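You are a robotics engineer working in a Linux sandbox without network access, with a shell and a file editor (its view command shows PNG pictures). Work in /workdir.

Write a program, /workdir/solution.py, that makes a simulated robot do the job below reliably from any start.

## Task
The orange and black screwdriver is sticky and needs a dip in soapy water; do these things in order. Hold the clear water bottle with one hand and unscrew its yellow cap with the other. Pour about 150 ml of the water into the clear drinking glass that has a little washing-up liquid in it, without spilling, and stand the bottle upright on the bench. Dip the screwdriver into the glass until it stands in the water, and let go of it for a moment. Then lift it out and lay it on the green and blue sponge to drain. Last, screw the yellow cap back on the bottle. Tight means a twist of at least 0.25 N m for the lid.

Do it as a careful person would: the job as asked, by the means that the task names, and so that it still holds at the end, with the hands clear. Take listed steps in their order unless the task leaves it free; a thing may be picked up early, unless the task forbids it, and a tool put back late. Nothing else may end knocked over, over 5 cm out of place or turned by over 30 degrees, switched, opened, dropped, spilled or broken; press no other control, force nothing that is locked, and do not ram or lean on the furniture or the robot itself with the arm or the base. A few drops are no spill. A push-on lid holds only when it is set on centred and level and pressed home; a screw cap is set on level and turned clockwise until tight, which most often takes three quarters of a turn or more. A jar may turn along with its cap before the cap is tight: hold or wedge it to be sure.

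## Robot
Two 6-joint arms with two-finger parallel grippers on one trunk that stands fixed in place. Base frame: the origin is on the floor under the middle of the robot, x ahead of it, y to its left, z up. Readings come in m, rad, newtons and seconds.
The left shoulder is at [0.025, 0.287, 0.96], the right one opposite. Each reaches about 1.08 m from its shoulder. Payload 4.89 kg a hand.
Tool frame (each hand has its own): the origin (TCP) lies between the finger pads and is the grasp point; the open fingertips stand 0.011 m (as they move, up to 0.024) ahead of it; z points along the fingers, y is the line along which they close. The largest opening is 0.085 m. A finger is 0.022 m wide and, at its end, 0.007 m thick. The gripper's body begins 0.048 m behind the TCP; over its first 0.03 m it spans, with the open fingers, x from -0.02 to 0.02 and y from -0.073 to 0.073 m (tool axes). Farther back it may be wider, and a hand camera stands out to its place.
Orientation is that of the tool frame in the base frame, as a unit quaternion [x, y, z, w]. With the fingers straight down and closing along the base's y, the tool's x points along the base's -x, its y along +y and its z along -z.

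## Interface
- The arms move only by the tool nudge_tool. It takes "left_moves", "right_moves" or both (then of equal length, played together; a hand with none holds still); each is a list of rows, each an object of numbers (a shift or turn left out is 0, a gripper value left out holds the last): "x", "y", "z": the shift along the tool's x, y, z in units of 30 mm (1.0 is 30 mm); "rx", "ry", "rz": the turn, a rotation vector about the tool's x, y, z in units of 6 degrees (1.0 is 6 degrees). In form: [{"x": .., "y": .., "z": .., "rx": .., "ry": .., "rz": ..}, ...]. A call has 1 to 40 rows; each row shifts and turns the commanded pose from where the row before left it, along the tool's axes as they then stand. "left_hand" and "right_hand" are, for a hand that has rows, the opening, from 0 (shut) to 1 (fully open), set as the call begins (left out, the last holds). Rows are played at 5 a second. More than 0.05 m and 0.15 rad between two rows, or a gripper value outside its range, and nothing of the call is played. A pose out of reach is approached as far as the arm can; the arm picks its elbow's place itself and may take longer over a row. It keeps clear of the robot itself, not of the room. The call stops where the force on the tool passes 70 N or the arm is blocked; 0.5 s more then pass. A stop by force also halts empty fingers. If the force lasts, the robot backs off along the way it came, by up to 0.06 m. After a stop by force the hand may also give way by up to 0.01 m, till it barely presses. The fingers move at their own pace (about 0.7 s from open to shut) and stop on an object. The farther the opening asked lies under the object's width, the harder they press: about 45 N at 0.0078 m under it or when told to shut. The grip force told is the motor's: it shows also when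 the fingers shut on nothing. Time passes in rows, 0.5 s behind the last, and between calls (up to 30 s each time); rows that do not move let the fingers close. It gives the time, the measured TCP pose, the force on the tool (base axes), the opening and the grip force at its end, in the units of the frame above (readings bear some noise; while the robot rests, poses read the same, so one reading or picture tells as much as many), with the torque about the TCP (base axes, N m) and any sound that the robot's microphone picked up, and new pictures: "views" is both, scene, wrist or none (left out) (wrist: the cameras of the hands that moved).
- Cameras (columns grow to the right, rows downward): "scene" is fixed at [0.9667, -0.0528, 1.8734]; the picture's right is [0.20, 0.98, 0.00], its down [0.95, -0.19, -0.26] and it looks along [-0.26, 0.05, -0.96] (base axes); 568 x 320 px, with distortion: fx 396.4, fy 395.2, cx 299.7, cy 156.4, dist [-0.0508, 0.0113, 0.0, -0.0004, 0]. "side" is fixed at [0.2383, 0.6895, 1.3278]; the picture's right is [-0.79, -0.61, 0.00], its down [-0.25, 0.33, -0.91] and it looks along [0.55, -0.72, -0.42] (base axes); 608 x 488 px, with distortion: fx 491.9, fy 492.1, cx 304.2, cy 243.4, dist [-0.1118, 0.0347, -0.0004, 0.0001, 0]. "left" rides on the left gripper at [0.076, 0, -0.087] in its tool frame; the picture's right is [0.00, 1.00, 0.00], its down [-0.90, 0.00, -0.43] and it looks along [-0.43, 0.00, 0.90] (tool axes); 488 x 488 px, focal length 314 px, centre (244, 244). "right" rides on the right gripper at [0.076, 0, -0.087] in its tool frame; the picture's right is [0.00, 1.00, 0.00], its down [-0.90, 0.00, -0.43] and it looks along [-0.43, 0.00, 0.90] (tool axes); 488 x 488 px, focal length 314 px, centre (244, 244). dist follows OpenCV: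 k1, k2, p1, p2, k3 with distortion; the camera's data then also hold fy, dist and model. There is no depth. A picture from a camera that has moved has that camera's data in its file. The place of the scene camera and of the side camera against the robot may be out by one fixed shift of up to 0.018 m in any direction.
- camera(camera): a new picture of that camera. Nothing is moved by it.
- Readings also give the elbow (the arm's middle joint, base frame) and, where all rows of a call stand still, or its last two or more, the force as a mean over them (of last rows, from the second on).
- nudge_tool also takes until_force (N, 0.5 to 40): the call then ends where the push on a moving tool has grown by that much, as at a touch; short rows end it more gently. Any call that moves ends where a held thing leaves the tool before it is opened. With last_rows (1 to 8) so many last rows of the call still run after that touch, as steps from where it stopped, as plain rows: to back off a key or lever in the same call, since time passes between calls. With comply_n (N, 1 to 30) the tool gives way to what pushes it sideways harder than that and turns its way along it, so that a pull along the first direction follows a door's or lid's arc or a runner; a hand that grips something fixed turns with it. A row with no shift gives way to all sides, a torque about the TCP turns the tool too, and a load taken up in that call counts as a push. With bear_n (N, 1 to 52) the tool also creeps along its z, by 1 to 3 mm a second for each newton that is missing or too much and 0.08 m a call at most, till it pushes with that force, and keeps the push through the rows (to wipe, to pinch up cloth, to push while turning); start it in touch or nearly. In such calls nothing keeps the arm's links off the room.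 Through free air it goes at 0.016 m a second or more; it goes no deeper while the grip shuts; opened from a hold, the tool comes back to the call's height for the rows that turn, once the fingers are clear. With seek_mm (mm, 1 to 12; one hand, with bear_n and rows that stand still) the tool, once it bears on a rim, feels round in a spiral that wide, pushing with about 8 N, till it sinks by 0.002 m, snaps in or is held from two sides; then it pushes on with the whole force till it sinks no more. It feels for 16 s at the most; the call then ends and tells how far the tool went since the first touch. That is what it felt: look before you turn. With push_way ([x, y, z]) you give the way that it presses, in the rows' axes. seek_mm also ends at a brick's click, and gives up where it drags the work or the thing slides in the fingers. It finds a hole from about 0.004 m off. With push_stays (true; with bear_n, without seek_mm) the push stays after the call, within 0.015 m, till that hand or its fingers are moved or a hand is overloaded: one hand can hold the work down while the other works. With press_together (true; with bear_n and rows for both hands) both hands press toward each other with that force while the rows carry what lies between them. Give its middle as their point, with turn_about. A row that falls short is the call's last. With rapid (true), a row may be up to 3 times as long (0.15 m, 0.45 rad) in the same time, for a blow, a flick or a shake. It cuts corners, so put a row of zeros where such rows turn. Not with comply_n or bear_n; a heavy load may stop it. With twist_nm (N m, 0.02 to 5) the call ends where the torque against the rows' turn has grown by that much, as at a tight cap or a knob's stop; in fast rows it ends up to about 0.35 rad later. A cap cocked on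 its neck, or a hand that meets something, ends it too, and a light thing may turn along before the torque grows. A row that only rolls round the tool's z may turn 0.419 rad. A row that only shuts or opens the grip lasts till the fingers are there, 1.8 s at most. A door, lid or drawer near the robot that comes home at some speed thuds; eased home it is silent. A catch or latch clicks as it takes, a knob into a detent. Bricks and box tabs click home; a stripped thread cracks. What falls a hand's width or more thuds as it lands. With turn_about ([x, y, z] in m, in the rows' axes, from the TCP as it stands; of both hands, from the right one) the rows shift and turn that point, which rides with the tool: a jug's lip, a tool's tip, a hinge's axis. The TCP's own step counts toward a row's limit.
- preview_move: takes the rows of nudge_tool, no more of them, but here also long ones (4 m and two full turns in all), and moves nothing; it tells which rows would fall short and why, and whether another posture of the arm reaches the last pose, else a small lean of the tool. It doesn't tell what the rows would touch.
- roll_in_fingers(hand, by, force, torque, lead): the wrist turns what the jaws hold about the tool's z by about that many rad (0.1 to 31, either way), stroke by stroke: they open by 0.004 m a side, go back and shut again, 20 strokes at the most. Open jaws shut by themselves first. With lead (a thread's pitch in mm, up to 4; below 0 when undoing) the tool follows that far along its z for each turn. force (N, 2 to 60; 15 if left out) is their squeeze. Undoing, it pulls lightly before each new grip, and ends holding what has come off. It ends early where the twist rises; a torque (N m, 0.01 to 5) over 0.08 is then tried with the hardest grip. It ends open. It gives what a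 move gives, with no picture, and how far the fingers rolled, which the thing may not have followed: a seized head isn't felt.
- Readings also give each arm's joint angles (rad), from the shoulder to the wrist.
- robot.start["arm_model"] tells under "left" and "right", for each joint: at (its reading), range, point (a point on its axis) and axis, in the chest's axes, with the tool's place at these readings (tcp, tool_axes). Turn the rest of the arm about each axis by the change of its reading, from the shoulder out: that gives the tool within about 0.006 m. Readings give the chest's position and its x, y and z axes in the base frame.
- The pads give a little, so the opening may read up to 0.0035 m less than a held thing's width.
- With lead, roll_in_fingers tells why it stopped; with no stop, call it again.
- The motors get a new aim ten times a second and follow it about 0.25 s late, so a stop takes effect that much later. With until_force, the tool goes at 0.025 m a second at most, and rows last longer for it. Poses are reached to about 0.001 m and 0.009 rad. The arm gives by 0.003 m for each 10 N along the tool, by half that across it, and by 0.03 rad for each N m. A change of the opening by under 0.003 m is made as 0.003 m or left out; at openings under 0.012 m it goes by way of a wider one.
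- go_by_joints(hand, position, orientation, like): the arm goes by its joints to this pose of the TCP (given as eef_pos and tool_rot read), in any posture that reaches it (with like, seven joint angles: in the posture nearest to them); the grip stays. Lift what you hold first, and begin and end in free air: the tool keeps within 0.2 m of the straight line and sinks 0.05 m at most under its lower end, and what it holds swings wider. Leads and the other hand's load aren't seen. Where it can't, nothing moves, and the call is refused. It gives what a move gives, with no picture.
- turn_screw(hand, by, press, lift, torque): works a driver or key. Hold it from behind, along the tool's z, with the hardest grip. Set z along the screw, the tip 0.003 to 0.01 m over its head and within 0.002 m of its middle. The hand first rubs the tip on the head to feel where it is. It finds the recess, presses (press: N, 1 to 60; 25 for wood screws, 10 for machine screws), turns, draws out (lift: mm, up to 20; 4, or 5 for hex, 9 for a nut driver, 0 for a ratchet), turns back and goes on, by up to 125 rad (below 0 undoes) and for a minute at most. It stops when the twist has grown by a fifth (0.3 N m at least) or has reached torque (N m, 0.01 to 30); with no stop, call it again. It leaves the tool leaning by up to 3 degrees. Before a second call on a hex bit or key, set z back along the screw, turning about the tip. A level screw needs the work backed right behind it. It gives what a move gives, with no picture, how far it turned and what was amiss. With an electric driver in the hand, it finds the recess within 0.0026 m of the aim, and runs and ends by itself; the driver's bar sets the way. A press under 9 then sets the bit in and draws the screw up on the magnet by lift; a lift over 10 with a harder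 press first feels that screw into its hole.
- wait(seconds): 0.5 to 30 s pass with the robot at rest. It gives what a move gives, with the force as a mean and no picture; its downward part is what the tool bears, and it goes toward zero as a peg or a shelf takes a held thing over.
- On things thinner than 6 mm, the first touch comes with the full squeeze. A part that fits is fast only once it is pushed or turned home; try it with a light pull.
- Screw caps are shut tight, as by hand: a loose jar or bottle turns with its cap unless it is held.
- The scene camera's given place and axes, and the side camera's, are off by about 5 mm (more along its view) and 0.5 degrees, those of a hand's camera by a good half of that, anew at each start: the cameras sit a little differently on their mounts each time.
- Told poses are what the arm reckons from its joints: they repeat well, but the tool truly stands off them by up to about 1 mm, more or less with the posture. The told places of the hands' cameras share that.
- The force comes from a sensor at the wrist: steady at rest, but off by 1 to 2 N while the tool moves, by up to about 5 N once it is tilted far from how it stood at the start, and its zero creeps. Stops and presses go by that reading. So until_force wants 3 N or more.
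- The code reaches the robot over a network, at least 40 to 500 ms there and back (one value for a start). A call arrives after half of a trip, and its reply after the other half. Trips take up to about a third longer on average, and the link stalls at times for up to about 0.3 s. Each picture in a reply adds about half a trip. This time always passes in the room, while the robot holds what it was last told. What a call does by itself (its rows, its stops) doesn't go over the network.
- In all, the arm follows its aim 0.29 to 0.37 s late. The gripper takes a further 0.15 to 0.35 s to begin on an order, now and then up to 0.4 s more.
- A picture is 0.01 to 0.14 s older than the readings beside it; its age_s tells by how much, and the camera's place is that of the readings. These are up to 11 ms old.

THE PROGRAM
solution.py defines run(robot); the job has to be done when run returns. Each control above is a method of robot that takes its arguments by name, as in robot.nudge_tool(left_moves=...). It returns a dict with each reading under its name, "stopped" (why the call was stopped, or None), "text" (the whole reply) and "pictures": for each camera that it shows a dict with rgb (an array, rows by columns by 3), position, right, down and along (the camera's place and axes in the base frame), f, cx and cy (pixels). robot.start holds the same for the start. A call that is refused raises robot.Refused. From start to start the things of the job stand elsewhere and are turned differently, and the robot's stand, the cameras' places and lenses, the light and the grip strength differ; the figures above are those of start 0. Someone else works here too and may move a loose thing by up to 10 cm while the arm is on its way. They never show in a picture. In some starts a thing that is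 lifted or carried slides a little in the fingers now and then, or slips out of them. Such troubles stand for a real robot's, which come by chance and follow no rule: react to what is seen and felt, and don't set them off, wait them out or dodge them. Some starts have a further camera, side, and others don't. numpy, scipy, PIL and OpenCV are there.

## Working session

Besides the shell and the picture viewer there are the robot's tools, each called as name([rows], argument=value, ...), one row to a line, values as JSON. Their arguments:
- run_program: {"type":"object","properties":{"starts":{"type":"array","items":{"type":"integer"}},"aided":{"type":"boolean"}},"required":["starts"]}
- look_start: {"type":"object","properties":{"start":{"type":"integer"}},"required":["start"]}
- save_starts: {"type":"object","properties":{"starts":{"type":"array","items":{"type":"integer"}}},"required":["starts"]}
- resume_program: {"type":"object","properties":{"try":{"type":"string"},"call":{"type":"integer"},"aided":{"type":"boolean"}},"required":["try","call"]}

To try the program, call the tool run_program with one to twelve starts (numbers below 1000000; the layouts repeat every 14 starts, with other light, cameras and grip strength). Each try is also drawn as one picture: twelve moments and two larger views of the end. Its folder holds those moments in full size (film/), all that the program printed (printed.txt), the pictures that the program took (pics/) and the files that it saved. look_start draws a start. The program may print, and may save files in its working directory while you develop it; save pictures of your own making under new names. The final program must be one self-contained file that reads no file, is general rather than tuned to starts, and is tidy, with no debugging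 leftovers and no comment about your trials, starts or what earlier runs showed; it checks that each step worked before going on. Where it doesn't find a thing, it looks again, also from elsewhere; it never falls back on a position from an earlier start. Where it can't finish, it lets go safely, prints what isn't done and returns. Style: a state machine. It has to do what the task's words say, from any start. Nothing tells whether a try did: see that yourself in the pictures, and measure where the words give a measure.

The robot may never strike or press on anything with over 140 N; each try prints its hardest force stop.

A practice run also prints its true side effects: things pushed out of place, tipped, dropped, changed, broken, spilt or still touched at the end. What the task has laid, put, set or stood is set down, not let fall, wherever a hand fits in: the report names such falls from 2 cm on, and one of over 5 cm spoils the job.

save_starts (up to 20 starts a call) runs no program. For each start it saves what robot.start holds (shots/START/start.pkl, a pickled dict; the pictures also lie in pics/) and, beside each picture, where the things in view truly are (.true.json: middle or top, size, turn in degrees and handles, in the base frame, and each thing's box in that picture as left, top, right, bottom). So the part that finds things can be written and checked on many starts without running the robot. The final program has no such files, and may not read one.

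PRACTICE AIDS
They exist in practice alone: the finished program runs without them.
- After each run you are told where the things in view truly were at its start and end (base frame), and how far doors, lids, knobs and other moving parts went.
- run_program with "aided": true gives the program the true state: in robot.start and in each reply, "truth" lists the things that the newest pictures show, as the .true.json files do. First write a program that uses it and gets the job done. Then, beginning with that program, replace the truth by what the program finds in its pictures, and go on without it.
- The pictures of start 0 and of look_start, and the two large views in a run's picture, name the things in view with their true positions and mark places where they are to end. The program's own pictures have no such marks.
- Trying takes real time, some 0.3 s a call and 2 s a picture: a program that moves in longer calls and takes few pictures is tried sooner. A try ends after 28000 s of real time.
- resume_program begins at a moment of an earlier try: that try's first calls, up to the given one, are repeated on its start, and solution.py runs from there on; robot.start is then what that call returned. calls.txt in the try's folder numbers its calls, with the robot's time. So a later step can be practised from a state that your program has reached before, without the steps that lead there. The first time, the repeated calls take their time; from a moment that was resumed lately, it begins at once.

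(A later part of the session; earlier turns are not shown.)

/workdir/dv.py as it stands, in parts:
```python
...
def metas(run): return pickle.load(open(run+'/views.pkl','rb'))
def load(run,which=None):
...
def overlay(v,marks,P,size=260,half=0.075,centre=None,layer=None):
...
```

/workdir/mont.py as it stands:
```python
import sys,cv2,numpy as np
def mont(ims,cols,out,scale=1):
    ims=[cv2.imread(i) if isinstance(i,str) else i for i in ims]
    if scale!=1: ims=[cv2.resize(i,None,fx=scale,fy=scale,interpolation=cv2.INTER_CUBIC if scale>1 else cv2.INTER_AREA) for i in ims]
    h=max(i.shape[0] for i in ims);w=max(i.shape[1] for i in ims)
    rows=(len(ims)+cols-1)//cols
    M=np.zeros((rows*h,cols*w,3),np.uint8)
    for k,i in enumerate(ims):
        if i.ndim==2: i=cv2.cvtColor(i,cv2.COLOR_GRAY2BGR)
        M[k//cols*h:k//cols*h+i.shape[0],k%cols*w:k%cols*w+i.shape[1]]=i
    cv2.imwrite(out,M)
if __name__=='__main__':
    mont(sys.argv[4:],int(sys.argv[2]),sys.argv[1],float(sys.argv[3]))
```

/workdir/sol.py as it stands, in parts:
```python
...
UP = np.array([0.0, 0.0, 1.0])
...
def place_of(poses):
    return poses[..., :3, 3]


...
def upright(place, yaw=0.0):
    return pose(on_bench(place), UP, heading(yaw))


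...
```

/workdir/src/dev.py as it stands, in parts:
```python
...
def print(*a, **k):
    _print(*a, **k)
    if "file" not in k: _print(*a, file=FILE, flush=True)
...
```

```bash
cd /workdir && wc src/* && head -c 29000 src/4_job.py
```

```text
  359  1922 15370 src/1_core.py
  358  2179 18294 src/2_sight.py
  229  1383 11346 src/3_bench.py
  668  3175 33367 src/4_job.py
   93   568  5080 src/dev.py
 1707  9227 83457 total
# ---------------------------------------------------------------- the job

class State(Enum):
    """Each state's value names the method of Job that carries it out."""
    SURVEY = "survey"
    SEARCH = "search"
    HOLD_BOTTLE = "hold_bottle"
    UNSCREW = "unscrew"
    PUT_CAP_DOWN = "put_cap_down"
    POUR = "pour"
    STAND_BOTTLE = "stand_bottle"
    TAKE_DRIVER = "take_driver"
    DIP = "dip"
    DRAIN = "drain"
    TAKE_CAP = "take_cap"
    SCREW_ON = "screw_on"
    CLEAR_HANDS = "clear_hands"
    DONE = "done"


MOST_SETBACKS, MOST_VISITS, POSTURE_COST = 5, 10, 0.3
Transfer = namedtuple("Transfer", "risk pick grip place")


class Job:
    """The state machine. A state records what it has achieved once it has checked it, and the next
    state follows from that record, so a setback leads back to whichever step is still to be done."""

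    def __init__(self, robot):
        self.rig = Rig(robot)
        self.eyes, self.bench = Eyes(self.rig), Bench(self.rig)
        self.things = self.bench.things
        self.holder, self.capper = self.rig.arms
        self.missing = {}  # name: the pose at which it was last known, or None
        self.driver_rest = "bench"
        self.surface = SOAP_LEVEL
        self.capped = True
        self.opened = self.poured = self.stood = self.dipped = self.drained = self.tight = self.clear = False

    def next_state(self):
        if self.bench.room is None:
            return State.SURVEY
        if self.missing:
            return State.SEARCH
        if not self.poured:
            if not self.holder.holds("bottle"):
                return State.HOLD_BOTTLE
            if self.capped:
                return State.UNSCREW
            return State.PUT_CAP_DOWN if self.capper.holds("cap") else State.POUR
        if not self.drained:
            if self.holder.holds("bottle"):
                return State.STAND_BOTTLE
            if self.carrier() is None:
                return State.TAKE_DRIVER
            return State.DRAIN if self.dipped else State.DIP
        if not self.tight:
            if self.capped or self.capper.holds("cap"):
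                return State.SCREW_ON if self.holder.holds("bottle") else State.HOLD_BOTTLE
            return State.STAND_BOTTLE if self.holder.holds("bottle") else State.TAKE_CAP
        return State.DONE if self.clear else State.CLEAR_HANDS

    def run(self):
        setbacks, visits = Counter(), Counter()
        state = self.next_state()
        while state is not State.DONE and setbacks[state] < MOST_SETBACKS and visits[state] < MOST_VISITS:
            visits[state] += 1
            print(state.name)
            try:
                getattr(self, state.value)()
            except Setback as setback:
                setbacks[state] += 1
                print(f"  setback: {setback}")
                self.recover(setback)
            state = self.next_state()
        if state is not State.DONE:
            self.let_go()
        self.report()

    def report(self):
        steps = {"unscrewing the cap": self.opened, "pouring the water": self.poured,
                 "standing the bottle down": self.stood, "dipping the screwdriver": self.dipped,
                 "laying the screwdriver on the sponge": self.drained, "screwing the cap on": self.tight,
                 "clearing the hands": self.clear}
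        left = [step for step, done in steps.items() if not done]
        print("Not done: " + "; ".join(left) + "." if left
              else f"Done, with about {glass_volume(self.surface):.0f} ml poured.")

    def recover(self, setback):
        """Note what has fallen, and take the empty hands out of the way."""
        if isinstance(setback, Dropped):
            self.missing[setback.name] = None
            if setback.name == "driver":
                self.driver_rest = "bench"
        for arm in self.rig.arms:
            if arm.load is None:
                with suppress(Setback):
                    self.park(arm)

    def let_go(self):
        """Set down whatever is held and take both hands away."""
        ways = {"bottle": self.stand_bottle, "cap": self.put_cap_down, "driver": self.put_driver_down}
        for arm in (self.capper, self.holder):
            with suppress(Setback):
                if arm.load is not None:
                    ways[arm.load.name]()
            with suppress(Setback):
                if arm.load is not None:
                    self.rig.follow(arm, raised(arm.pose, BENCH + 0.01 - arm.pose[2, 3]), step=0.005, touch=4)
                    self.rig.release(arm, FULL_OPENING)
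                    self.rig.follow(arm, backed(arm.pose, 0.08))
            with suppress(Setback):
                self.park(arm)

    # ---- moving

    def carrier(self):
        return next((arm for arm in self.rig.arms if arm.holds("driver")), None)

    def held_pose(self, arm):
        return arm.pose @ arm.load.pose

    def go(self, arm, goal, flipped=None, near=()):
        if flipped is not None and flipped != arm.flipped:
            self.park(arm)
            self.rig.change_posture(arm, flipped)
        self.rig.follow(arm, self.bench.route(arm, goal, near), step=0.035 if arm.load is None else 0.02)

    def park(self, arm):
        home = arm.home(arm.flipped)
        if length(place_of(home - arm.pose)) > 0.01:
            self.go(arm, home)

    def plan(self, arm, paths, opening, costs=0.0, postures=(False, True), **conditions):
        """The safest of the paths; a setback if none is free. A hand that holds something keeps its posture."""
        plan = safest(self.bench.plan(arm, flipped, paths, opening, arm.load,
                                      costs=costs + POSTURE_COST * (flipped != arm.flipped), **conditions)
                      for flipped in (postures if arm.load is None else [arm.flipped]))
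        if plan is None:
            raise Setback(f"there is no room for the {arm.name} hand")
        return plan

    def reach_for(self, name, plan, opening, helpers=()):
        """Follow an approach stop by stop, keeping it on the thing as the hand's camera sees it."""
        arm, planned = plan.arm, self.things[name]
        self.rig.fingers(arm, opening)
        self.go(arm, plan.path[0], plan.flipped)
        for stop in plan.path[1:]:
            try:
                self.confirm(name, [*helpers, self.eyes.view(arm.name)], planned)
            except Setback:
                self.rig.follow(arm, plan.path[0])
                raise
            self.rig.follow(arm, self.things[name] @ np.linalg.inv(planned) @ stop, step=0.02)

    def grasp(self, arm, name, width, opening):
        """Shut the fingers on the thing; if its width is not felt, let go and back off."""
        self.rig.fingers(arm, 0.0)
        if not 0.75 * width < arm.opening < 1.15 * width:
            self.rig.release(arm, opening)
            self.rig.follow(arm, backed(arm.pose, 0.08), step=0.02)
            raise Setback(f"the fingers missed the {name}")
        placed = np.linalg.inv(arm.pose) @ self.things.pop(name)
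        centred = [1.0, 0.0, 1.0]
        arm.load = Load(name, axis_pose(place_of(placed) * centred, placed[:3, 2] * centred), arm.opening)

    def set_down(self, arm, goal, way=-UP, force=4.0):
        """Bring the held thing to its goal by touch, coming along the given way."""
        if not (self.rig.follow(arm, moved(goal, -0.02 * way), step=0.005, touch=force + 1)
                or self.rig.follow(arm, moved(goal, 0.025 * way), step=0.002, touch=force)):
            self.rig.follow(arm, moved(goal, -0.04 * way), step=0.01)
            raise Setback(f"the {arm.load.name} did not touch down")

    def put(self, arm, opening):
        """Open the fingers and leave the thing where it is."""
        self.things[arm.load.name] = self.held_pose(arm)
        self.rig.release(arm, opening)

    # ---- looking

    def appearance(self, name):
        """How the thing is recognised as it now is: first guesses, marks, and the ways it can move."""
        if name == "bottle":
            return round_guesses("yellow", CAP_SEAT, 0.016), capped_marks if self.capped else ring_marks, SLIDING
        if name == "cap":
            return round_guesses("yellow", CAP_HEIGHT / 2, 0.016), cap_marks, SLIDING
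        if name == "glass":
            return round_guesses("blue", (GLASS_FLOOR + self.surface) / 2, 0.03), glass_marks(self.surface), SLIDING
        if name == "sponge":
            return sponge_guesses, sponge_marks, SLIDING_AND_TURNING
        if self.driver_rest == "glass":
            return lambda view, near: list(driver_in_glass(self.things["glass"], RESTING_LEAN)), driver_marks, LEANING
        height = HANDLE_RADIUS + (SPONGE_SIZE[2] if self.driver_rest == "sponge" else 0.0)
        return lying_driver_guesses(height), driver_marks, SLIDING_AND_TURNING

    def spot(self, name, views):
        """Update where the thing is from the views; if they do not show it, it is missing."""
        found = locate(views, *self.appearance(name), self.things[name])
        if found is None:
            self.missing[name] = self.things[name]
            raise Setback(f"the {name} is not to be seen where it was")
        self.things[name] = found
        return found

    def confirm(self, name, views, planned, slack=0.025):
        if length(place_of(self.spot(name, views) - planned)) > slack:
            raise Setback(f"the {name} is not where the plan had it")

    def glance(self):
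        """Check from above whether anything has been moved."""
        view = self.eyes.view("scene")
        for name, placed in self.things.items():
            guesses, marks, moves = self.appearance(name)
            there = fit([view], marks, placed, moves)
            if there.quality < SURE and math.isfinite(there.distance) and moves is not LEANING:
                other = max((fit([view], marks, guess, moves) for guess in guesses(view, place_of(placed))),
                            key=lambda sighting: sighting.quality, default=there)
                if other.quality > max(SURE + 0.1, there.quality + 0.3):
                    print(f"  the {name} has been moved")
                    self.things[name] = other.pose

    def look_at(self, arm, target, distance, pitches, across, needed):
        """Take a view of the target, from square to across if there is room, clear of the needed spheres."""
        others = np.vstack([needed, self.rig.other(arm).balls_now()])
        tools, alongs = viewpoints(target, distance, np.array(pitches) * DEG)
        sight_lines = np.insert(target + np.array([-0.7, -0.4])[:, None] * distance * alongs[:, None], 3, 0.015, axis=-1)
        behind = np.insert(on_bench(target + 0.11 * unit(level(alongs)), 0.04), 3, 0.01, axis=-1)[:, None]
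        blocking = np.minimum(self.bench.gaps(sight_lines), gaps_between(sight_lines, others))
        costs = 2 * ramp(-blocking.min(axis=1), -0.03, 0.0) + 0.5 * ramp(-self.bench.gaps(behind)[:, 0], -0.03, 0.02)
        self.rig.fingers(arm, FULL_OPENING)
        plan = self.plan(arm, tools[:, None], FULL_OPENING, costs + 1.5 * (alongs @ across) ** 2, others=others)
        self.go(arm, plan.path[0], plan.flipped)
        return self.eyes.view(arm.name)

    def inspect(self, arm, views):
        """Update how the held thing sits in the fingers, where it may have slid or swung."""
        name, (ahead, across, along) = arm.load.name, arm.pose[:3, :3].T
        marks = {"bottle": self.appearance("bottle")[1], "cap": cap_marks, "driver": driver_marks}[name]
        placed = self.held_pose(arm)
        swing = np.concatenate([np.cross(across, place_of(placed - arm.pose)), across]) * 10
        moves = np.vstack([shifts(ahead, 0.5 * along), swing])
        slips = itertools.product((0, -0.018, 0.018), (0, -0.25, 0.25, -0.5, 0.5))
        for slide, angle in slips:
            slip = pose(np.zeros(3), np.array([math.sin(angle), 0.0, math.cos(angle)]), AHEAD)
            sighting = fit(views, marks, backed(arm.pose @ slip @ arm.load.pose, slide), moves)
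            if sighting.quality > SURE:
                arm.load = arm.load._replace(pose=np.linalg.inv(arm.pose) @ sighting.pose)
                return True
        return False

    def overview(self, height):
        """Views of the whole bench from above, by each hand that is free."""
        views = []
        free = [arm for arm in self.rig.arms if arm.load is None]
        for arm in free:
            self.rig.fingers(arm, FULL_OPENING)
            for y in (0.37, 0.1) if len(free) == 2 else (0.37, 0.1, -0.12):
                with suppress(Setback):
                    self.go(arm, pose(on_bench([0.68 - max(0.0, -y), y * arm.side], height), -UP, -AHEAD), False)
                    views.append(self.eyes.view(arm.name))
            self.park(arm)
        return views

    def sight_axis(self, name, plan):
        """Find a thing's axis from both sides on the way down to it, which cancels the camera's error."""
        arm, planned = plan.arm, self.things[name]
        self.go(arm, plan.path[0], plan.flipped)
        self.confirm(name, [self.eyes.view(arm.name)], planned)
        first = self.things[name]
        self.rig.follow(arm, moved(plan.path[:3], place_of(first - planned)), turn=0.14)
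        view = self.eyes.view(arm.name)
        self.confirm(name, [view], first, slack=0.014)
        error = place_of(first - self.things[name]) / 2
        self.eyes.correct(arm.name, view, error)
        self.things[name] = moved(self.things[name], error)
        return moved(plan.path[-1], place_of(self.things[name] - planned))

    # ---- finding the things

    def survey(self):
        views = self.overview(0.43 - 0.03 * len(self.missing))
        scene = self.eyes.view("scene")
        self.missing, sights, errors = {}, [], []
        for name in ("bottle", "glass", "sponge", "driver"):
            guesses, marks, moves = self.appearance(name)
            found = locate(views + [scene], guesses, marks, moves)
            if found is None:
                self.missing[name] = None
                continue
            self.things[name] = found
            seen = locate([scene], guesses, marks, moves, found)
            if seen is not None and length(place_of(found - seen)) < 0.03:
                ray = place_of(found) - scene.place
                sights += [[1, 0, -ray[0] / ray[2]], [0, 1, -ray[1] / ray[2]]]
                errors += list(place_of(found - seen)[:2])
        if self.missing:
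            raise Setback("not found: " + ", ".join(self.missing))
        sights = np.reshape(sights, (-1, 3))
        self.eyes.correct("scene", scene, np.linalg.solve(sights.T @ sights + 0.02 * np.eye(3), sights.T @ errors))
        self.bench.chart(views)
        if self.things["bottle"][1, 3] < min(self.things["glass"][1, 3], -0.15):
            self.capper, self.holder = self.rig.arms

    def search(self):
        """Look for what has fallen or was not where it should be, from above and from several places."""
        views = self.overview(0.4) + [self.eyes.view("scene")]
        for name, last in list(self.missing.items()):
            for rest in dict.fromkeys([self.driver_rest, "bench", "sponge", "glass"]) if name == "driver" else [self.driver_rest]:
                before, self.driver_rest = self.driver_rest, rest
                found = locate(views, *self.appearance(name), last if rest == before else None)
                if found is not None:
                    self.things[name] = found
                    del self.missing[name]
                    break
                self.driver_rest = before
        if self.missing:
            self.missing = dict.fromkeys(self.missing)
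            raise Setback("not found: " + ", ".join(self.missing))

    # ---- the bottle and its cap

    def hold_bottle(self):
        """Take the bottle from the side, and have it stand where the other hand can work on its cap."""
        arm = self.holder
        self.park(self.capper)
        self.glance()
        place = place_of(self.things["bottle"])
        overhead = np.array([[*place + height * UP, 0.11] for height in (0.37, 0.48)])
        plan = self.plan(arm, side_approach(holding(upright(place, around(36)), BOTTLE_GRIP)), FULL_OPENING, postures=[True],
                         near=["bottle"], others=np.vstack([overhead, self.capper.balls_now()]))
        self.reach_for("bottle", plan, FULL_OPENING)
        self.grasp(arm, "bottle", 0.061, FULL_OPENING)
        self.reseat_bottle(release=False)
        if self.capped or self.poured:
            plan = self.plan_bottle_stand()
            if not np.allclose(plan.path[1], arm.pose, atol=0.02):
                self.carry_bottle(plan)
                self.reseat_bottle(release=True)

    def reseat_bottle(self, release):
        """With the bottle standing, note it as upright in the fingers; first let it settle if asked."""
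        arm = self.holder
        placed = upright(place_of(self.held_pose(arm)), bearing(arm.pose[:3, 2]))
        if release:
            self.put(arm, 0.075)
            self.grasp(arm, "bottle", 0.061, FULL_OPENING)
        arm.load = arm.load._replace(pose=np.linalg.inv(arm.pose) @ placed)

    def plan_bottle_stand(self):
        """A place for the held bottle that both hands reach and that leaves room for the later steps."""
        arm, here, needed = self.holder, self.held_pose(self.holder), self.room_needed()
        spots = np.vstack([on_bench(place_of(here)), self.bench.spots()])
        body = carried(upright(spots), balls_along(BOTTLE))
        costs = (0.5 * np.exp(-self.bench.gaps(body, ["bench"])[:, 3:].min(axis=1) / 0.02)
                 + 3 * np.exp(-gaps_between(body, needed).min(axis=1) / 0.02) + length(spots - spots[0]))
        best = None
        for index in np.argsort(costs):
            if best is not None and costs[index] > best.risk:
                break
            above = self.bench.plan(self.capper, False, cap_approach(spots[index] + CAP_SEAT * UP), 0.06, others=NO_BALLS)
            if above is not None:
                tools = holding(upright(spots[index], bearing(here[:3, 0]) + around(24)), arm.load.pose)
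                paths = np.concatenate([course(raised(tools, 0.025), tools), side_approach(tools)[:, 1::-1]], axis=1)
                carrying = 0.5 * (np.arange(24) + index > 0)
                plan = self.bench.plan(arm, arm.flipped, paths, FULL_OPENING, arm.load, ["bench"], above.balls[above.balls[:, 2] > BENCH + 0.28],
                                       costs[index] + above.risk + carrying)
                best = safest([best, plan])
        if best is None:
            raise Setback("there is no place to stand the bottle")
        return best

    def carry_bottle(self, plan):
        arm = self.holder
        self.rig.follow(arm, raised(arm.pose, max(0.0, plan.path[0][2, 3] - arm.pose[2, 3])), step=0.01)
        self.go(arm, plan.path[0], near=["bench"])
        self.set_down(arm, plan.path[1], force=5.0)

    def above_neck(self, opening):
        """Bring the capping hand over the held bottle; gives the pose in which it grips a seated cap."""
        load, self.holder.load = self.holder.load, None
        self.things["bottle"] = self.holder.pose @ load.pose
        try:
            paths = cap_approach(place_of(self.things["bottle"]) + CAP_SEAT * UP)
            return self.sight_axis("bottle", self.plan(self.capper, paths, opening, near=["bottle"]))
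        finally:
            self.missing.pop("bottle", None)
            self.holder.load = load._replace(pose=np.linalg.inv(self.holder.pose) @ self.things.pop("bottle"))

    def unscrew(self):
        arm = self.capper
        self.rig.fingers(arm, 0.06)
        self.rig.follow(arm, self.above_neck(0.06), step=0.015)
        reply = self.rig.call("roll_in_fingers", hand=arm.name, by=-14, force=40, torque=1.5, lead=-3)
        if "come off" not in (reply["stopped"] or "") or not 0.024 < arm.opening < 0.038:
            self.rig.release(arm, 0.06)
            self.rig.follow(arm, raised(arm.pose, 0.06))
            raise Setback("the cap has not come off")
        self.capped, self.opened = False, True
        arm.load = Load("cap", CAP_GRIP, arm.opening)
        self.rig.follow(arm, raised(arm.pose, 0.06), step=0.01)

    def put_cap_down(self):
        arm = self.capper
        self.glance()
        spots = self.bench.spots()
        crowding = sum(np.exp(-gaps_to_posts(np.insert(spots, 3, 0.0, axis=1), posts_of(name, placed)) / 0.05)
                       for name, placed in self.things.items())
        resting = upright(spots[:, None], around(8)).reshape(-1, 4, 4)
        tools = holding(resting, arm.load.pose)
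        costs = np.repeat(3 * crowding + np.exp(-(spots[:, 0] - self.bench.edge) / 0.05), 8)
        plan = self.plan(arm, course(raised(tools, 0.07), tools), 0.06, costs, near=["bench"])
        self.go(arm, plan.path[0])
        self.rig.follow(arm, raised(plan.path[1], 0.03), step=0.02)
        self.set_down(arm, plan.path[1])
        self.put(arm, 0.06)
        self.things["cap"] = upright(place_of(self.things["cap"]))
        self.rig.follow(arm, plan.path[0], step=0.02)
        self.spot("cap", [self.eyes.view(arm.name)])

    def take_cap(self):
        arm = self.capper
        self.glance()
        tools = holding(upright(place_of(self.things["cap"]), around(12)), CAP_GRIP)
        paths = course(raised(tools, 0.12), raised(tools, 0.035), tools)
        self.reach_for("cap", self.plan(arm, paths, 0.06, near=["cap", "bench"]), 0.06)
        self.grasp(arm, "cap", 0.0316, 0.06)
        self.rig.follow(arm, raised(arm.pose, 0.07), step=0.015)

    def screw_on(self):
        arm = self.capper
        if not arm.holds("cap"):
            self.rig.fingers(arm, 0.06)
        seated = self.above_neck(0.06)
        if arm.holds("cap"):
            self.inspect(arm, [self.eyes.view(arm.name)])
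            goal = moved(seated, level(place_of(arm.pose - self.held_pose(arm))) + 0.005 * UP)
            self.set_down(arm, goal)
            arm.load, self.capped = None, True
        else:
            self.rig.follow(arm, seated, step=0.015)
        reply = self.rig.call("roll_in_fingers", hand=arm.name, by=14, force=40, torque=TIGHTENING_TORQUE, lead=3)
        self.rig.release(arm, 0.06)
        self.rig.follow(arm, raised(arm.pose, 0.06), step=0.015)
        if not reply["stopped"]:
            raise Setback("the cap is not tight yet")
        self.tight = True

    # ---- pouring

    def pour(self):
        arm, watcher = self.holder, self.capper
        self.glance()
        ways = list(itertools.product(heading(around(24)), (1, -1)))
        tilts = np.linspace(0, LAST_TILT, 9)
        paths = holding(np.array([bottle_pouring(self.things["glass"], *way, tilts) for way in ways]), arm.load.pose)
        crossing = ramp(-arm.side * place_of(backed(paths[:, 4], 0.1) - self.things["glass"])[:, 1], -0.16, 0.1)
        way, side = ways[self.plan(arm, paths, arm.opening, 2 * crossing, near=["bench"], others=NO_BALLS).index]

        def tools_at(*angles):
            return holding(bottle_pouring(self.things["glass"], way, side, angles), arm.load.pose)

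        planned, sweep = self.things["glass"], arm.balls(arm.solve(tools_at(*tilts), arm.flipped), arm.opening, arm.load)
        self.park(watcher)
        self.rig.follow(arm, raised(arm.pose, max(0.0, BENCH + 0.025 - self.held_pose(arm)[2, 3])), step=0.01)
        self.go(arm, tools_at(0.0)[0], near=["bench"])
        view = self.look_at(watcher, place_of(planned) + 0.08 * UP, 0.23, (20, 30, 40), way, sweep.reshape(-1, 4))
        self.confirm("glass", [view], planned)
        tilt = 0.0
        try:
            for tilt in self.tilts_to_fill(view):
                self.rig.follow(arm, tools_at(*np.linspace(self.tilt(), tilt, 8)), step=0.012, turn=0.06)
        finally:
            if arm.load is not None:
                self.rig.follow(arm, tools_at(*np.linspace(tilt, 0.0, 24)), step=0.02, turn=0.1)
        self.rig.wait(2.0)
        self.surface = water_level(view, self.eyes.view(watcher.name), self.things["glass"], SOAP_LEVEL)
        print(f"  {glass_volume(self.surface):.0f} ml are in the glass")
        if glass_volume(self.surface) < WANTED - 15:
            raise Setback("too little water is in the glass")
        self.poured = True

    def tilt(self):
        return math.acos(min(1.0, self.held_pose(self.holder)[2, 2]))

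    def tilts_to_fill(self, before):
        """Yield ever greater tilts, each chosen from the level in the glass, until it holds enough."""
        angles = np.arange(FIRST_TILT, LAST_TILT, DEG)
        kept = bottle_capacity(angles)
        tilt, volume = FIRST_TILT, glass_volume(self.surface)
        while tilt < angles[-1]:
            yield tilt
            self.rig.wait(2.0)
            view = self.eyes.view(self.capper.name)
            self.inspect(self.holder, [view])
            self.surface = water_level(before, view, self.things["glass"], self.surface)
            rise, volume = glass_volume(self.surface) - volume, glass_volume(self.surface)
            if volume + 0.3 * rise > WANTED - 4:
                return
            portion = np.clip(0.7 * (WANTED - volume) - 0.3 * rise, 3.0, 35.0)
            tilt = np.interp(portion - np.interp(tilt, angles, kept), -kept, angles)

    def stand_bottle(self):
        arm = self.holder
        self.park(self.capper)
        self.glance()
        self.carry_bottle(self.plan_bottle_stand())
        self.reseat_bottle(release=False)
        self.leave_bottle()
        self.stood = self.poured

    def leave_bottle(self):
        """Let go of the standing bottle, back off, and see that it stands."""
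        arm = self.holder
        self.put(arm, FULL_OPENING)
        self.rig.follow(arm, side_approach(arm.pose)[1::-1], step=0.02)
        self.spot("bottle", [self.eyes.view(arm.name)])
        self.park(arm)

    # ---- the screwdriver

    def driver_goals(self, goal):
        """Paths of the screwdriver to a goal, what it may touch there, and the opening that frees it."""
        if goal == "glass":
            return driver_into(self.things["glass"]), ["glass", "bench"], FULL_OPENING
        if goal == "sponge":
            sponge = self.things["sponge"]
            yaws = bearing(sponge[:3, 0]) + np.array([0, 180, -15, 15, 165, 195]) * DEG
            return driver_onto(place_of(sponge)[None] + SPONGE_SIZE[2] * UP, yaws), ["sponge"], 0.055
        return driver_onto(self.bench.spots(0.08), around(8)), ["bench"], 0.055

    def plan_place(self, arm, flipped, grip, goal, others=None, costs=0.0):
        paths, near, opening = self.driver_goals(goal)
        tools = holding(paths, grip)
        tools = np.concatenate([tools, backed(tools[:, -1:], 0.08)], axis=1)
        return self.bench.plan(arm, flipped, tools, opening, Load("driver", grip, 0.0), near, others, costs)

    def plan_transfer(self, rest, goal):
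        """The hand, posture and grip that take the screwdriver most safely from its rest to the goal."""
        placed, standing = self.things["driver"], rest == "glass"
        poses = spun(placed, around(16)) if standing else pose(place_of(placed), placed[:3, 2], -UP)[None]
        lift = -0.135 * placed[:3, 2] if standing else 0.09 * UP
        transfers = []
        for arm, flipped, (cost, grip) in itertools.product(self.rig.arms, (False, True), driver_grips()):
            tools = holding(poses, grip)
            paths = course(backed(tools, 0.11), backed(tools, 0.05), tools, moved(tools, lift / 2), moved(tools, lift))
            pick = self.bench.plan(arm, flipped, paths, FULL_OPENING if standing else 0.055, None, ["driver", "bench"],
                                   NO_BALLS, cost + POSTURE_COST * (flipped != arm.flipped))
            if pick is not None:
                with self.bench.supposing("driver", None):
                    place = self.plan_place(arm, flipped, grip, goal, NO_BALLS)
                if place is not None:
                    transfers.append(Transfer(pick.risk + place.risk, pick, grip, place))
        return safest(transfers)

    def plan_lifts(self):
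        """For each way in which the screwdriver may lean in the glass, how to get it to the sponge."""
        lifts = []
        for leaning in driver_in_glass(self.things["glass"], RESTING_LEAN):
            with self.bench.supposing("driver", leaning):
                lifts.append(self.plan_transfer("glass", "sponge"))
        return lifts

    def room_needed(self):
        """Spheres that the later steps are likely to sweep."""
        needed = [NO_BALLS]
        if "cap" in self.things:
            needed += [[[*place_of(self.things["cap"]) + height * UP, 0.07] for height in (0.05, 0.15)]]
        if self.poured and not self.dipped:
            lift = safest(self.plan_lifts())
            dip = self.plan_transfer("bench", "glass")
            needed += [plan.balls for transfer in (dip, lift) if transfer for plan in (transfer.pick, transfer.place)]
        return np.vstack(needed)

    def
```

```bash
cd /workdir && tail -c 4500 src/4_job.py && cat src/dev.py && cat dv.py && cat lg.py && cat build.py
```

```text
.balls for transfer in (dip, lift) if transfer for plan in (transfer.pick, transfer.place)]
        return np.vstack(needed)

    def take_driver(self):
        for arm in self.rig.arms:
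            self.park(arm)
        self.glance()
        standing = self.driver_rest == "glass"
        transfer = (self.plan_transfer(self.driver_rest, "sponge" if self.dipped else "glass")
                    or self.plan_transfer(self.driver_rest, "bench"))
        if transfer is None:
            raise Setback("there is no room to take the screwdriver")
        pick, opening = transfer.pick, FULL_OPENING if standing else 0.055
        self.reach_for("driver", pick._replace(path=pick.path[:3]), opening)
        self.grasp(pick.arm, "driver", 0.031, opening)
        lift = -0.135 * self.held_pose(pick.arm)[:3, 2] if standing else 0.09 * UP
        self.rig.follow(pick.arm, moved(pick.arm.pose, lift), step=0.012)
        if standing:
            self.rig.wait(2.0)

    def hover(self, goal, costs=0.0):
        """Carry the screwdriver to the start of its way to the goal; None if this grip allows no way."""
        arm = self.carrier()
        plan = self.plan_place(arm, arm.flipped, arm.load.pose, goal, costs=costs)
        if plan is not None:
            self.go(arm, plan.path[0])
        return plan

    def dip(self):
        arm = self.carrier()
        watcher, planned = self.rig.other(arm), self.things["glass"]
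        plan = self.hover("glass", np.repeat([lift.risk if lift else 10.0 for lift in self.plan_lifts()], SPINS))
        if plan is None:
            return self.put_driver_down()
        standing = plan.path[2] @ arm.load.pose
        view = self.look_at(watcher, place_of(planned) + 0.16 * UP, 0.36, (15, 28, 40), arm.pose[:3, 2], plan.balls)
        self.confirm("glass", [view], planned)
        if not self.inspect(arm, [view, self.eyes.view(arm.name)]):
            return self.put_driver_down()
        standing = moved(standing, place_of(self.things["glass"] - planned))
        standing = pose(place_of(standing), standing[:3, 2], self.held_pose(arm)[:3, 0])
        goal = holding(standing, arm.load.pose)
        self.rig.follow(arm, holding(backed(standing, 0.135), arm.load.pose), step=0.015)
        self.set_down(arm, goal, standing[:3, 2])
        if length(place_of(arm.pose - goal)) > 0.02:
            self.rig.follow(arm, holding(backed(standing, 0.135), arm.load.pose), step=0.015)
            raise Setback("the screwdriver did not reach the floor of the glass")
        self.put(arm, FULL_OPENING)
        self.driver_rest = "glass"
        self.rig.follow(arm, backed(arm.pose, 0.08), step=0.012)
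        self.rig.wait(2.0)
        self.spot("driver", [self.eyes.view(each.name) for each in self.rig.arms])
        self.dipped = True

    def drain(self):
        arm, planned = self.carrier(), self.things["sponge"]
        plan = self.hover("sponge")
        if plan is None:
            return self.put_driver_down()
        lying = plan.path[2] @ arm.load.pose
        views = [self.eyes.view(arm.name), self.eyes.view("scene")]
        self.confirm("sponge", views, planned)
        self.inspect(arm, views[:1])
        self.lay_driver(moved(lying, place_of(self.things["sponge"] - planned)), "sponge")
        balance = apply(self.things["driver"], DRIVER_BALANCE * UP[None])[0]
        if length(level(balance - place_of(self.things["sponge"]))) > 0.035:
            raise Setback("the screwdriver does not lie well on the sponge")
        self.drained = True
        self.park(arm)

    def put_driver_down(self):
        """Lay the screwdriver on the bench, from where it can be taken anew."""
        plan = self.hover("bench")
        if plan is None:
            raise Setback("there is no place to lay the screwdriver")
        self.lay_driver(plan.path[2] @ plan.arm.load.pose, "bench")

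    def lay_driver(self, lying, rest):
        arm = self.carrier()
        goal = holding(lying, arm.load.pose)
        self.rig.follow(arm, raised(goal, 0.035), step=0.015)
        self.set_down(arm, goal, force=3.0)
        self.put(arm, 0.055)
        self.things["driver"], self.driver_rest = lying, rest
        self.rig.follow(arm, backed(arm.pose, 0.08), step=0.012)
        self.spot("driver", [self.eyes.view(arm.name)])

    # ---- the end

    def clear_hands(self):
        self.park(self.capper)
        if self.holder.holds("bottle"):
            self.leave_bottle()
        self.clear = True


def run(robot):
    Job(robot).run()
# ---- development hooks (not part of the final program)
import pickle, time, traceback
np.set_printoptions(precision=4, suppress=True, linewidth=200)
STOP_AT = None
LOG = []
TRUE = {}
KEY = {"bottle": "water bottle", "glass": "drinking glass", "driver": "cross screwdriver", "sponge": "sponge", "cap": "lid"}
FILE = open("log.txt", "w")
JOB = []
def log(*a):
    print(*a, file=FILE, flush=True)
_print = print
def print(*a, **k):
    _print(*a, **k)
    if "file" not in k: _print(*a, file=FILE, flush=True)
NCALL = [0]
class Spy:
    def __init__(s, robot): s.r = robot; s.start = robot.start; s.Refused = robot.Refused
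    def __getattr__(s, name):
        def f(**k):
            NCALL[0] += 1
            rep = getattr(s.r, name)(**k)
            if name == "camera":
                TRUE.clear()
                for t in rep.get("truth", []): TRUE[t["name"]] = t
                return rep
            h = k.get("hand") or ("left" if "left_moves" in k else "right")
            log(f"   #{NCALL[0]} t={rep['t']:.1f} {name} {h}", {a: (len(b) if isinstance(b, list) else b) for a, b in k.items() if a not in ("hand","position","orientation","like")},
                np.round(rep[h + "_eef_pos"], 4), "F", np.round(rep[h + "_wrist_force"], 1), "w", rep[h + "_grip_width"], rep["stopped"] or "")
            if name == "roll_in_fingers": log("      ", {a: rep[a] for a in rep if a in ("fingers rolled", "strokes")}, rep[h + "_ft_torque"])
            extra = [l for l in rep["text"].split("\n") if any(w in l.lower() for w in ("sound", "heard", "short", "thud", "crack", "click"))]
            if extra: log("      TEXT", extra)
            return rep
        return f
_view = Eyes.view
def view(self, camera):
    v = _view(self, camera)
    j = JOB[0]
    LOG.append(dict(camera=camera, cam={k: x for k, x in v.camera.items() if k != "rgb"}, tint=v.tint, truth=dict(TRUE), things=dict(j.things),
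                    screens=np.vstack([a.balls(a.joints, a.opening, None) for a in self.rig.arms]), state=j.next_state().name, surface=j.surface,
                    arms=[(a.pose, a.opening, a.load and tuple(a.load)) for a in self.rig.arms], capped=j.capped, rest=j.driver_rest))
    log(f"   view {len(LOG) - 1} {camera}")
    pickle.dump(LOG, open("views.pkl", "wb"))
    return v
Eyes.view = view
def error(name, P):
    t = TRUE.get(KEY[name])
    if not t: return ""
    c = place_of(P) + {"bottle": 0.1065, "glass": 0.055, "driver": 0.102, "sponge": 0.016, "cap": 0.0065}[name] * P[:3, 2]
    return f"err {np.round((c - t['centre']) * 1000, 1)} tilt {t.get('tilt')}"
_locate = locate
def locate(views, guesses, marks, moves, last=None):
    P = _locate(views, guesses, marks, moves, last)
    if P is not None: log("   locate q", [round(float(fit([v], marks, P, moves).quality), 2) for v in views])
    return P
_spot = Job.spot
def spot(self, name, views):
    b = self.things[name]; P = _spot(self, name, views)
    log("   spot", name, place_of(P), "moved", np.round(place_of(P - b) * 1000, 1), error(name, P))
    return P
Job.spot = spot
_inspect = Job.inspect
def inspect(self, arm, views):
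    b = self.held_pose(arm); ok = _inspect(self, arm, views); P = self.held_pose(arm)
    log("   inspect", arm.load.name, ok, "moved", np.round(place_of(P - b) * 1000, 1), "deg", round(float(strides(np.stack([b, P]))[1][0] / DEG), 1), "before", error(arm.load.name, b), "after", error(arm.load.name, P))
    return ok
Job.inspect = inspect
_level = water_level
def water_level(*a):
    h = _level(*a); log(f"   level {h:.4f} ml {glass_volume(h):.0f} tilt {JOB[0].tilt() / DEG:.1f}"); return h
_next = Job.next_state
class Stop(Exception): pass
def run(robot):
    job = Job(Spy(robot)); JOB.append(job)
    for st in State:
        if hasattr(job, st.value):
            def wrap(f=getattr(job, st.value), st=st):
                if st.name == STOP_AT: raise Stop
                try: f()
                finally:
                    pickle.dump(dict(n=NCALL[0], job={k: v for k, v in job.__dict__.items() if k in ("missing","driver_rest","surface","capped","opened","poured","stood","dipped","drained","tight","clear")}, things=job.things, edge=job.bench.edge,
                                     room=None if job.bench.room is None else job.bench.room.astype(np.float16), tints=job.eyes.tints, offsets=job.eyes.offsets, loads=[a.load and tuple(a.load) for a in job.rig.arms]), open(f"state{NCALL[0]}.pkl", "wb"))
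                    log(f" after {st.name} #{NCALL[0]} cpu {time.process_time():.0f}", {n: place_of(P)[:2].round(3).tolist() for n, P in job.things.items()})
            setattr(job, st.value, wrap)
    if RESUME:
        s = pickle.loads(RESUME); job.__dict__.update(s["job"]); job.things.update(s["things"]); job.bench.edge = s["edge"]; job.bench.room = s["room"].astype(float)
        job.eyes.tints, job.eyes.offsets = s["tints"], s["offsets"]
        for a, l in zip(job.rig.arms, s["loads"]): a.load = l and Load(*l)
        NCALL[0] = s["n"]
    try: job.run()
    except Stop: pass
    except Exception: print(traceback.format_exc())
RESUME = None
"""offline helpers: load(run) -> list of (View, meta); overlay(view, marks, pose)"""
from sol import *
import pickle,glob,sys,time
from mont import mont
from t_col import truth
np.set_printoptions(precision=3,suppress=True,linewidth=200)
KEY = {"bottle": "water bottle", "glass": "drinking glass", "driver": "cross screwdriver", "sponge": "sponge", "cap": "lid"}
def metas(run): return pickle.load(open(run+'/views.pkl','rb'))
def load(run,which=None):
    L=metas(run); fs=[f for f in sorted(glob.glob(run+'/pics/*.png')) if not f.split('/')[-1].startswith('000')]
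    fs=fs[len(fs)-len(L):]
    out=[]
    for i,(m,f) in enumerate(zip(L,fs)):
        if which is not None and i not in which: continue
        assert m['camera'] in f,(i,f)
        m['i']=i; m['file']=f
        out.append((View(dict(m['cam'],rgb=cv2.imread(f)[...,::-1].copy()),m['tint'],m['screens']),m))
    return out
def true_pose(name,t):
    c=np.array(t['centre'])
    if name=='driver':
        a=heading(t['yaw']*DEG)
        if t.get('handles'): a=unit(c-np.array(t['handles'][0])) if t.get('tilt',0)>3 else a
        return axis_pose(c-0.102*a,a)
    if name=='sponge':
        k=np.array(t['corners']); e=[level(k[(i+1)%4]-k[i]) for i in range(4)]; return upright(c,bearing(max(e,key=length)))
    return upright(c)
def overlay(v,marks,P,size=260,half=0.075,centre=None,layer=None):
    c=place_of(P)+0.05*P[:3,2] if centre is None else centre
    uv=v.project(c[None])[0]; k=size/(2*half*v.scale(c))
    M=np.array([[k,0,size/2-k*uv[0]],[0,k,size/2-k*uv[1]]])
    src=v.camera['rgb'][...,::-1] if layer is None else cv2.cvtColor((v.layers[layer].clip(0,1)*255).astype(np.uint8),cv2.COLOR_GRAY2BGR)
    im=cv2.warpAffine(np.ascontiguousarray(src),M,(size,size),flags=cv2.INTER_CUBIC)
    if layer is None: im=cv2.convertScaleAbs(im,alpha=1.4)
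    for m in (marks(v,P) if marks else []):
        seen=v.sees(apply(P,m.points)); off,st=trace(v,P,m,0.003)
        for p,s,o,g,n in zip(v.project(apply(P,m.points)),seen,off,st,m.normals):
            q=(M@np.append(p,1)); col=(255,0,0) if not s else (0,255,0) if g>0.4 else (0,255,255) if g>0.15 else (0,0,255)
            cv2.circle(im,(int(q[0]*8),int(q[1]*8)),8,col,-1,cv2.LINE_AA,3)
    return im
def survey_run(st): return glob.glob(f'runs/00[89]_start{st}')[0]
def why(bench,arm,flipped,paths,opening,load=None,near=(),others=None,n=4):
    q=arm.solve(paths,flipped); fr=arm.freedom(q).min(1); jm=np.abs(np.diff(q,axis=1)).max(axis=(1,2),initial=0); u=np.flatnonzero((fr>0)&(jm<1.8))
    print(f'  why {arm.name} flipped={flipped}: {len(paths)} paths, {np.isfinite(fr).sum()} reachable, {len(u)} usable')
    if not len(u): return
    B=arm.balls(q[u],opening,load); others=bench.rig.other(arm).balls_now() if others is None else others
    G={'other':gaps_between(B,others)-0.015}; th=bench.things; room=bench.room
    bench.things={}; G['clutter/bench']=bench.gaps(B,near); bench.things=th
    for k,P in th.items():
        g=gaps_to_posts(B,posts_of(k,P))
        if k in near: g[...,FIRST_PAD:]=1
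        G[k]=g
    A=np.stack(list(G.values()),1); w=A.reshape(len(u),-1).min(1)
    for i in np.argsort(-w)[:n]:
        o,k,b=np.unravel_index(A[i].argmin(),A[i].shape); print(f'    cand {u[i]} gap {w[i]:.3f} {list(G)[o]} key {k} ball {b} at {B[i,k,b]} free {fr[u[i]]:.3f} z {paths[u[i],-1,:3,2].round(2)}')
"""lg.py run STATE[:k] ... : compact log of those states"""
import sys,re
L=open(sys.argv[1]+'/log.txt').read().split('\n'); want=sys.argv[2:]; on=False; seen={}
for l in L:
    if re.fullmatch('[A-Z_]+',l):
        seen[l]=seen.get(l,0)+1; on=l in want or f'{l}:{seen[l]}' in want
    if on and not l.startswith(' after'):
        l=re.sub(r"nudge_tool (\w)\w+ \{'\w+': (\d+)(.*?)\}",r"\1 \2r\3",l); l=re.sub(r' +',' ',l).replace("'",'').replace('[ ','[').replace(' ]',']')
        print(l[:170])
"""build.py [final | dev [stop=STATE] [resume=runs/.../stateN.pkl]]"""
import glob,sys,zlib,base64
src=''.join(open(f).read() for f in sorted(glob.glob('/workdir/src/[0-9]_*.py')))
open('/workdir/sol.py','w').write(src)
mode=sys.argv[1] if len(sys.argv)>1 else None
if mode=='final': open('/workdir/solution.py','w').write(src)
elif mode:
    dev=open(f'/workdir/src/{mode}.py').read()
    for a in sys.argv[2:]:
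        k,v=a.split('=')
        if k=='stop': dev+=f'STOP_AT = {v!r}\n'
        if k=='resume': dev+=f'import zlib,base64\nRESUME = zlib.decompress(base64.b64decode({base64.b64encode(zlib.compress(open(v,"rb").read()))!r}))\n'
    open('/workdir/solution.py','w').write(src+'\n\n'+dev)
```

```bash
cd /workdir && ls; ls runs; ls runs/010_start2; nproc; free -g; cat runs/010_start2/printed.txt | head -60
```

```text
__pycache__
build.py
dv.py
kin.py
lg.py
lib0.py
mont.py
pics
runs
shots
sol.py
solution.py
src
start0
t_col.py
t_fake.py
t_ortho.py
t_survey.py
v
002_start9
003_start9
004_start9
005_start9
006_start9
007_start0
007_start1
007_start11
007_start13
007_start4
007_start5
007_start6
007_start8
008_start0
008_start1
008_start2
008_start3
009_start10
009_start11
009_start12
009_start13
009_start4
009_start5
009_start6
009_start7
009_start8
009_start9
010_start10
010_start12
010_start2
010_start9
calls.txt
film
film.png
log.txt
pics
printed.txt
solution.py
state110.pkl
state122.pkl
state13.pkl
state135.pkl
state147.pkl
state160.pkl
state170.pkl
state176.pkl
state186.pkl
state200.pkl
state213.pkl
state22.pkl
state223.pkl
state232.pkl
state233.pkl
state248.pkl
state257.pkl
state264.pkl
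state275.pkl
state284.pkl
state293.pkl
state30.pkl
state302.pkl
state311.pkl
state319.pkl
state38.pkl
state78.pkl
state88.pkl
state97.pkl
views.pkl
2
               total        used        free      shared  buff/cache   available
Mem:               3           0           3           0           0           3
Swap:              0           0           0
SURVEY
HOLD_BOTTLE
UNSCREW
PUT_CAP_DOWN
POUR
  181 ml are in the glass
STAND_BOTTLE
TAKE_DRIVER
DIP
TAKE_DRIVER
DIP
TAKE_DRIVER
DIP
TAKE_DRIVER
  setback: the right hand fell short (stopped in row 16 (right hand): the force on the tool passed its limit at 70 N (the readings are from after the stop); the commanded pose is now the measured one)
TAKE_DRIVER
  setback: the driver is not where the plan had it
TAKE_DRIVER
DIP
TAKE_DRIVER
DRAIN
TAKE_CAP
HOLD_BOTTLE
  setback: the cap slipped out of the fingers
SEARCH
TAKE_CAP
HOLD_BOTTLE
  setback: the bottle is not to be seen where it was
SEARCH
  setback: not found: bottle
SEARCH
  setback: not found: bottle
SEARCH
  setback: not found: bottle
SEARCH
  setback: not found: bottle
SEARCH
  setback: not found: bottle
Not done: screwing the cap on; clearing the hands.
```

```bash
cd /workdir && python3 build.py && cat > t1.py <<'EOF'
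from dv import *
ims=[]
for st in (2,9,10,12):
    L=metas(f'runs/010_start{st}')
    idx=[i for i,m in enumerate(L) if m['state']=='HOLD_BOTTLE' and m['camera']=='left'][:2]
    for v,m in load(f'runs/010_start{st}',idx):
        t=m['truth'].get('water bottle'); print(st,m['i'],t and t['centre'], place_of(m['things']['bottle']), v.place)
        P=upright(t['centre'])
        c=place_of(P)+0.19*UP
        ims.append(overlay(v,capped_marks,P,size=230,half=0.04,centre=c)); ims.append(overlay(v,None,P,size=230,half=0.04,centre=c,layer='yellow'))
mont(ims,8,'v/a.png',1)
v,m=load('runs/010_start9',[5])[0]
cv2.imwrite('v/b.png',np.hstack([load('runs/010_start9',[i])[0][0].camera['rgb'][...,::-1] for i in [i for i,m in enumerate(metas('runs/010_start9')) if m['state']=='HOLD_BOTTLE' and m['camera']=='left'][:2]]))
EOF
python3 t1.py; cat runs/010_start9/printed.txt | head -20
```

```text
2 6 [0.765, 0.049, 0.856] [0.765 0.051 0.75 ] [0.6   0.191 0.962]
2 7 [0.765, 0.049, 0.856] [0.779 0.042 0.75 ] [0.667 0.137 0.953]
9 6 [0.779, 0.077, 0.856] [0.783 0.08  0.75 ] [0.617 0.219 0.963]
9 13 [0.779, 0.077, 0.856] [0.784 0.081 0.75 ] [0.618 0.221 0.962]
10 6 [0.631, 0.225, 0.856] [0.63  0.228 0.75 ] [0.417 0.19  0.963]
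10 13 [0.631, 0.225, 0.856] [0.63  0.228 0.75 ] [0.415 0.192 0.963]
12 6 [0.68, 0.235, 0.856] [0.677 0.235 0.75 ] [0.472 0.309 0.964]
12 13 [0.68, 0.235, 0.856] [0.677 0.236 0.75 ] [0.471 0.31  0.965]
SURVEY
HOLD_BOTTLE
  setback: the bottle is not to be seen where it was
SEARCH
HOLD_BOTTLE
  setback: the bottle is not to be seen where it was
SEARCH
HOLD_BOTTLE
  setback: the bottle is not to be seen where it was
SEARCH
HOLD_BOTTLE
  setback: the bottle is not to be seen where it was
SEARCH
HOLD_BOTTLE
  setback: the bottle is not to be seen where it was
SEARCH
Not done: unscrewing the cap; pouring the water; standing the bottle down; dipping the screwdriver; laying the screwdriver on the sponge; screwing the cap on; clearing the hands.
```

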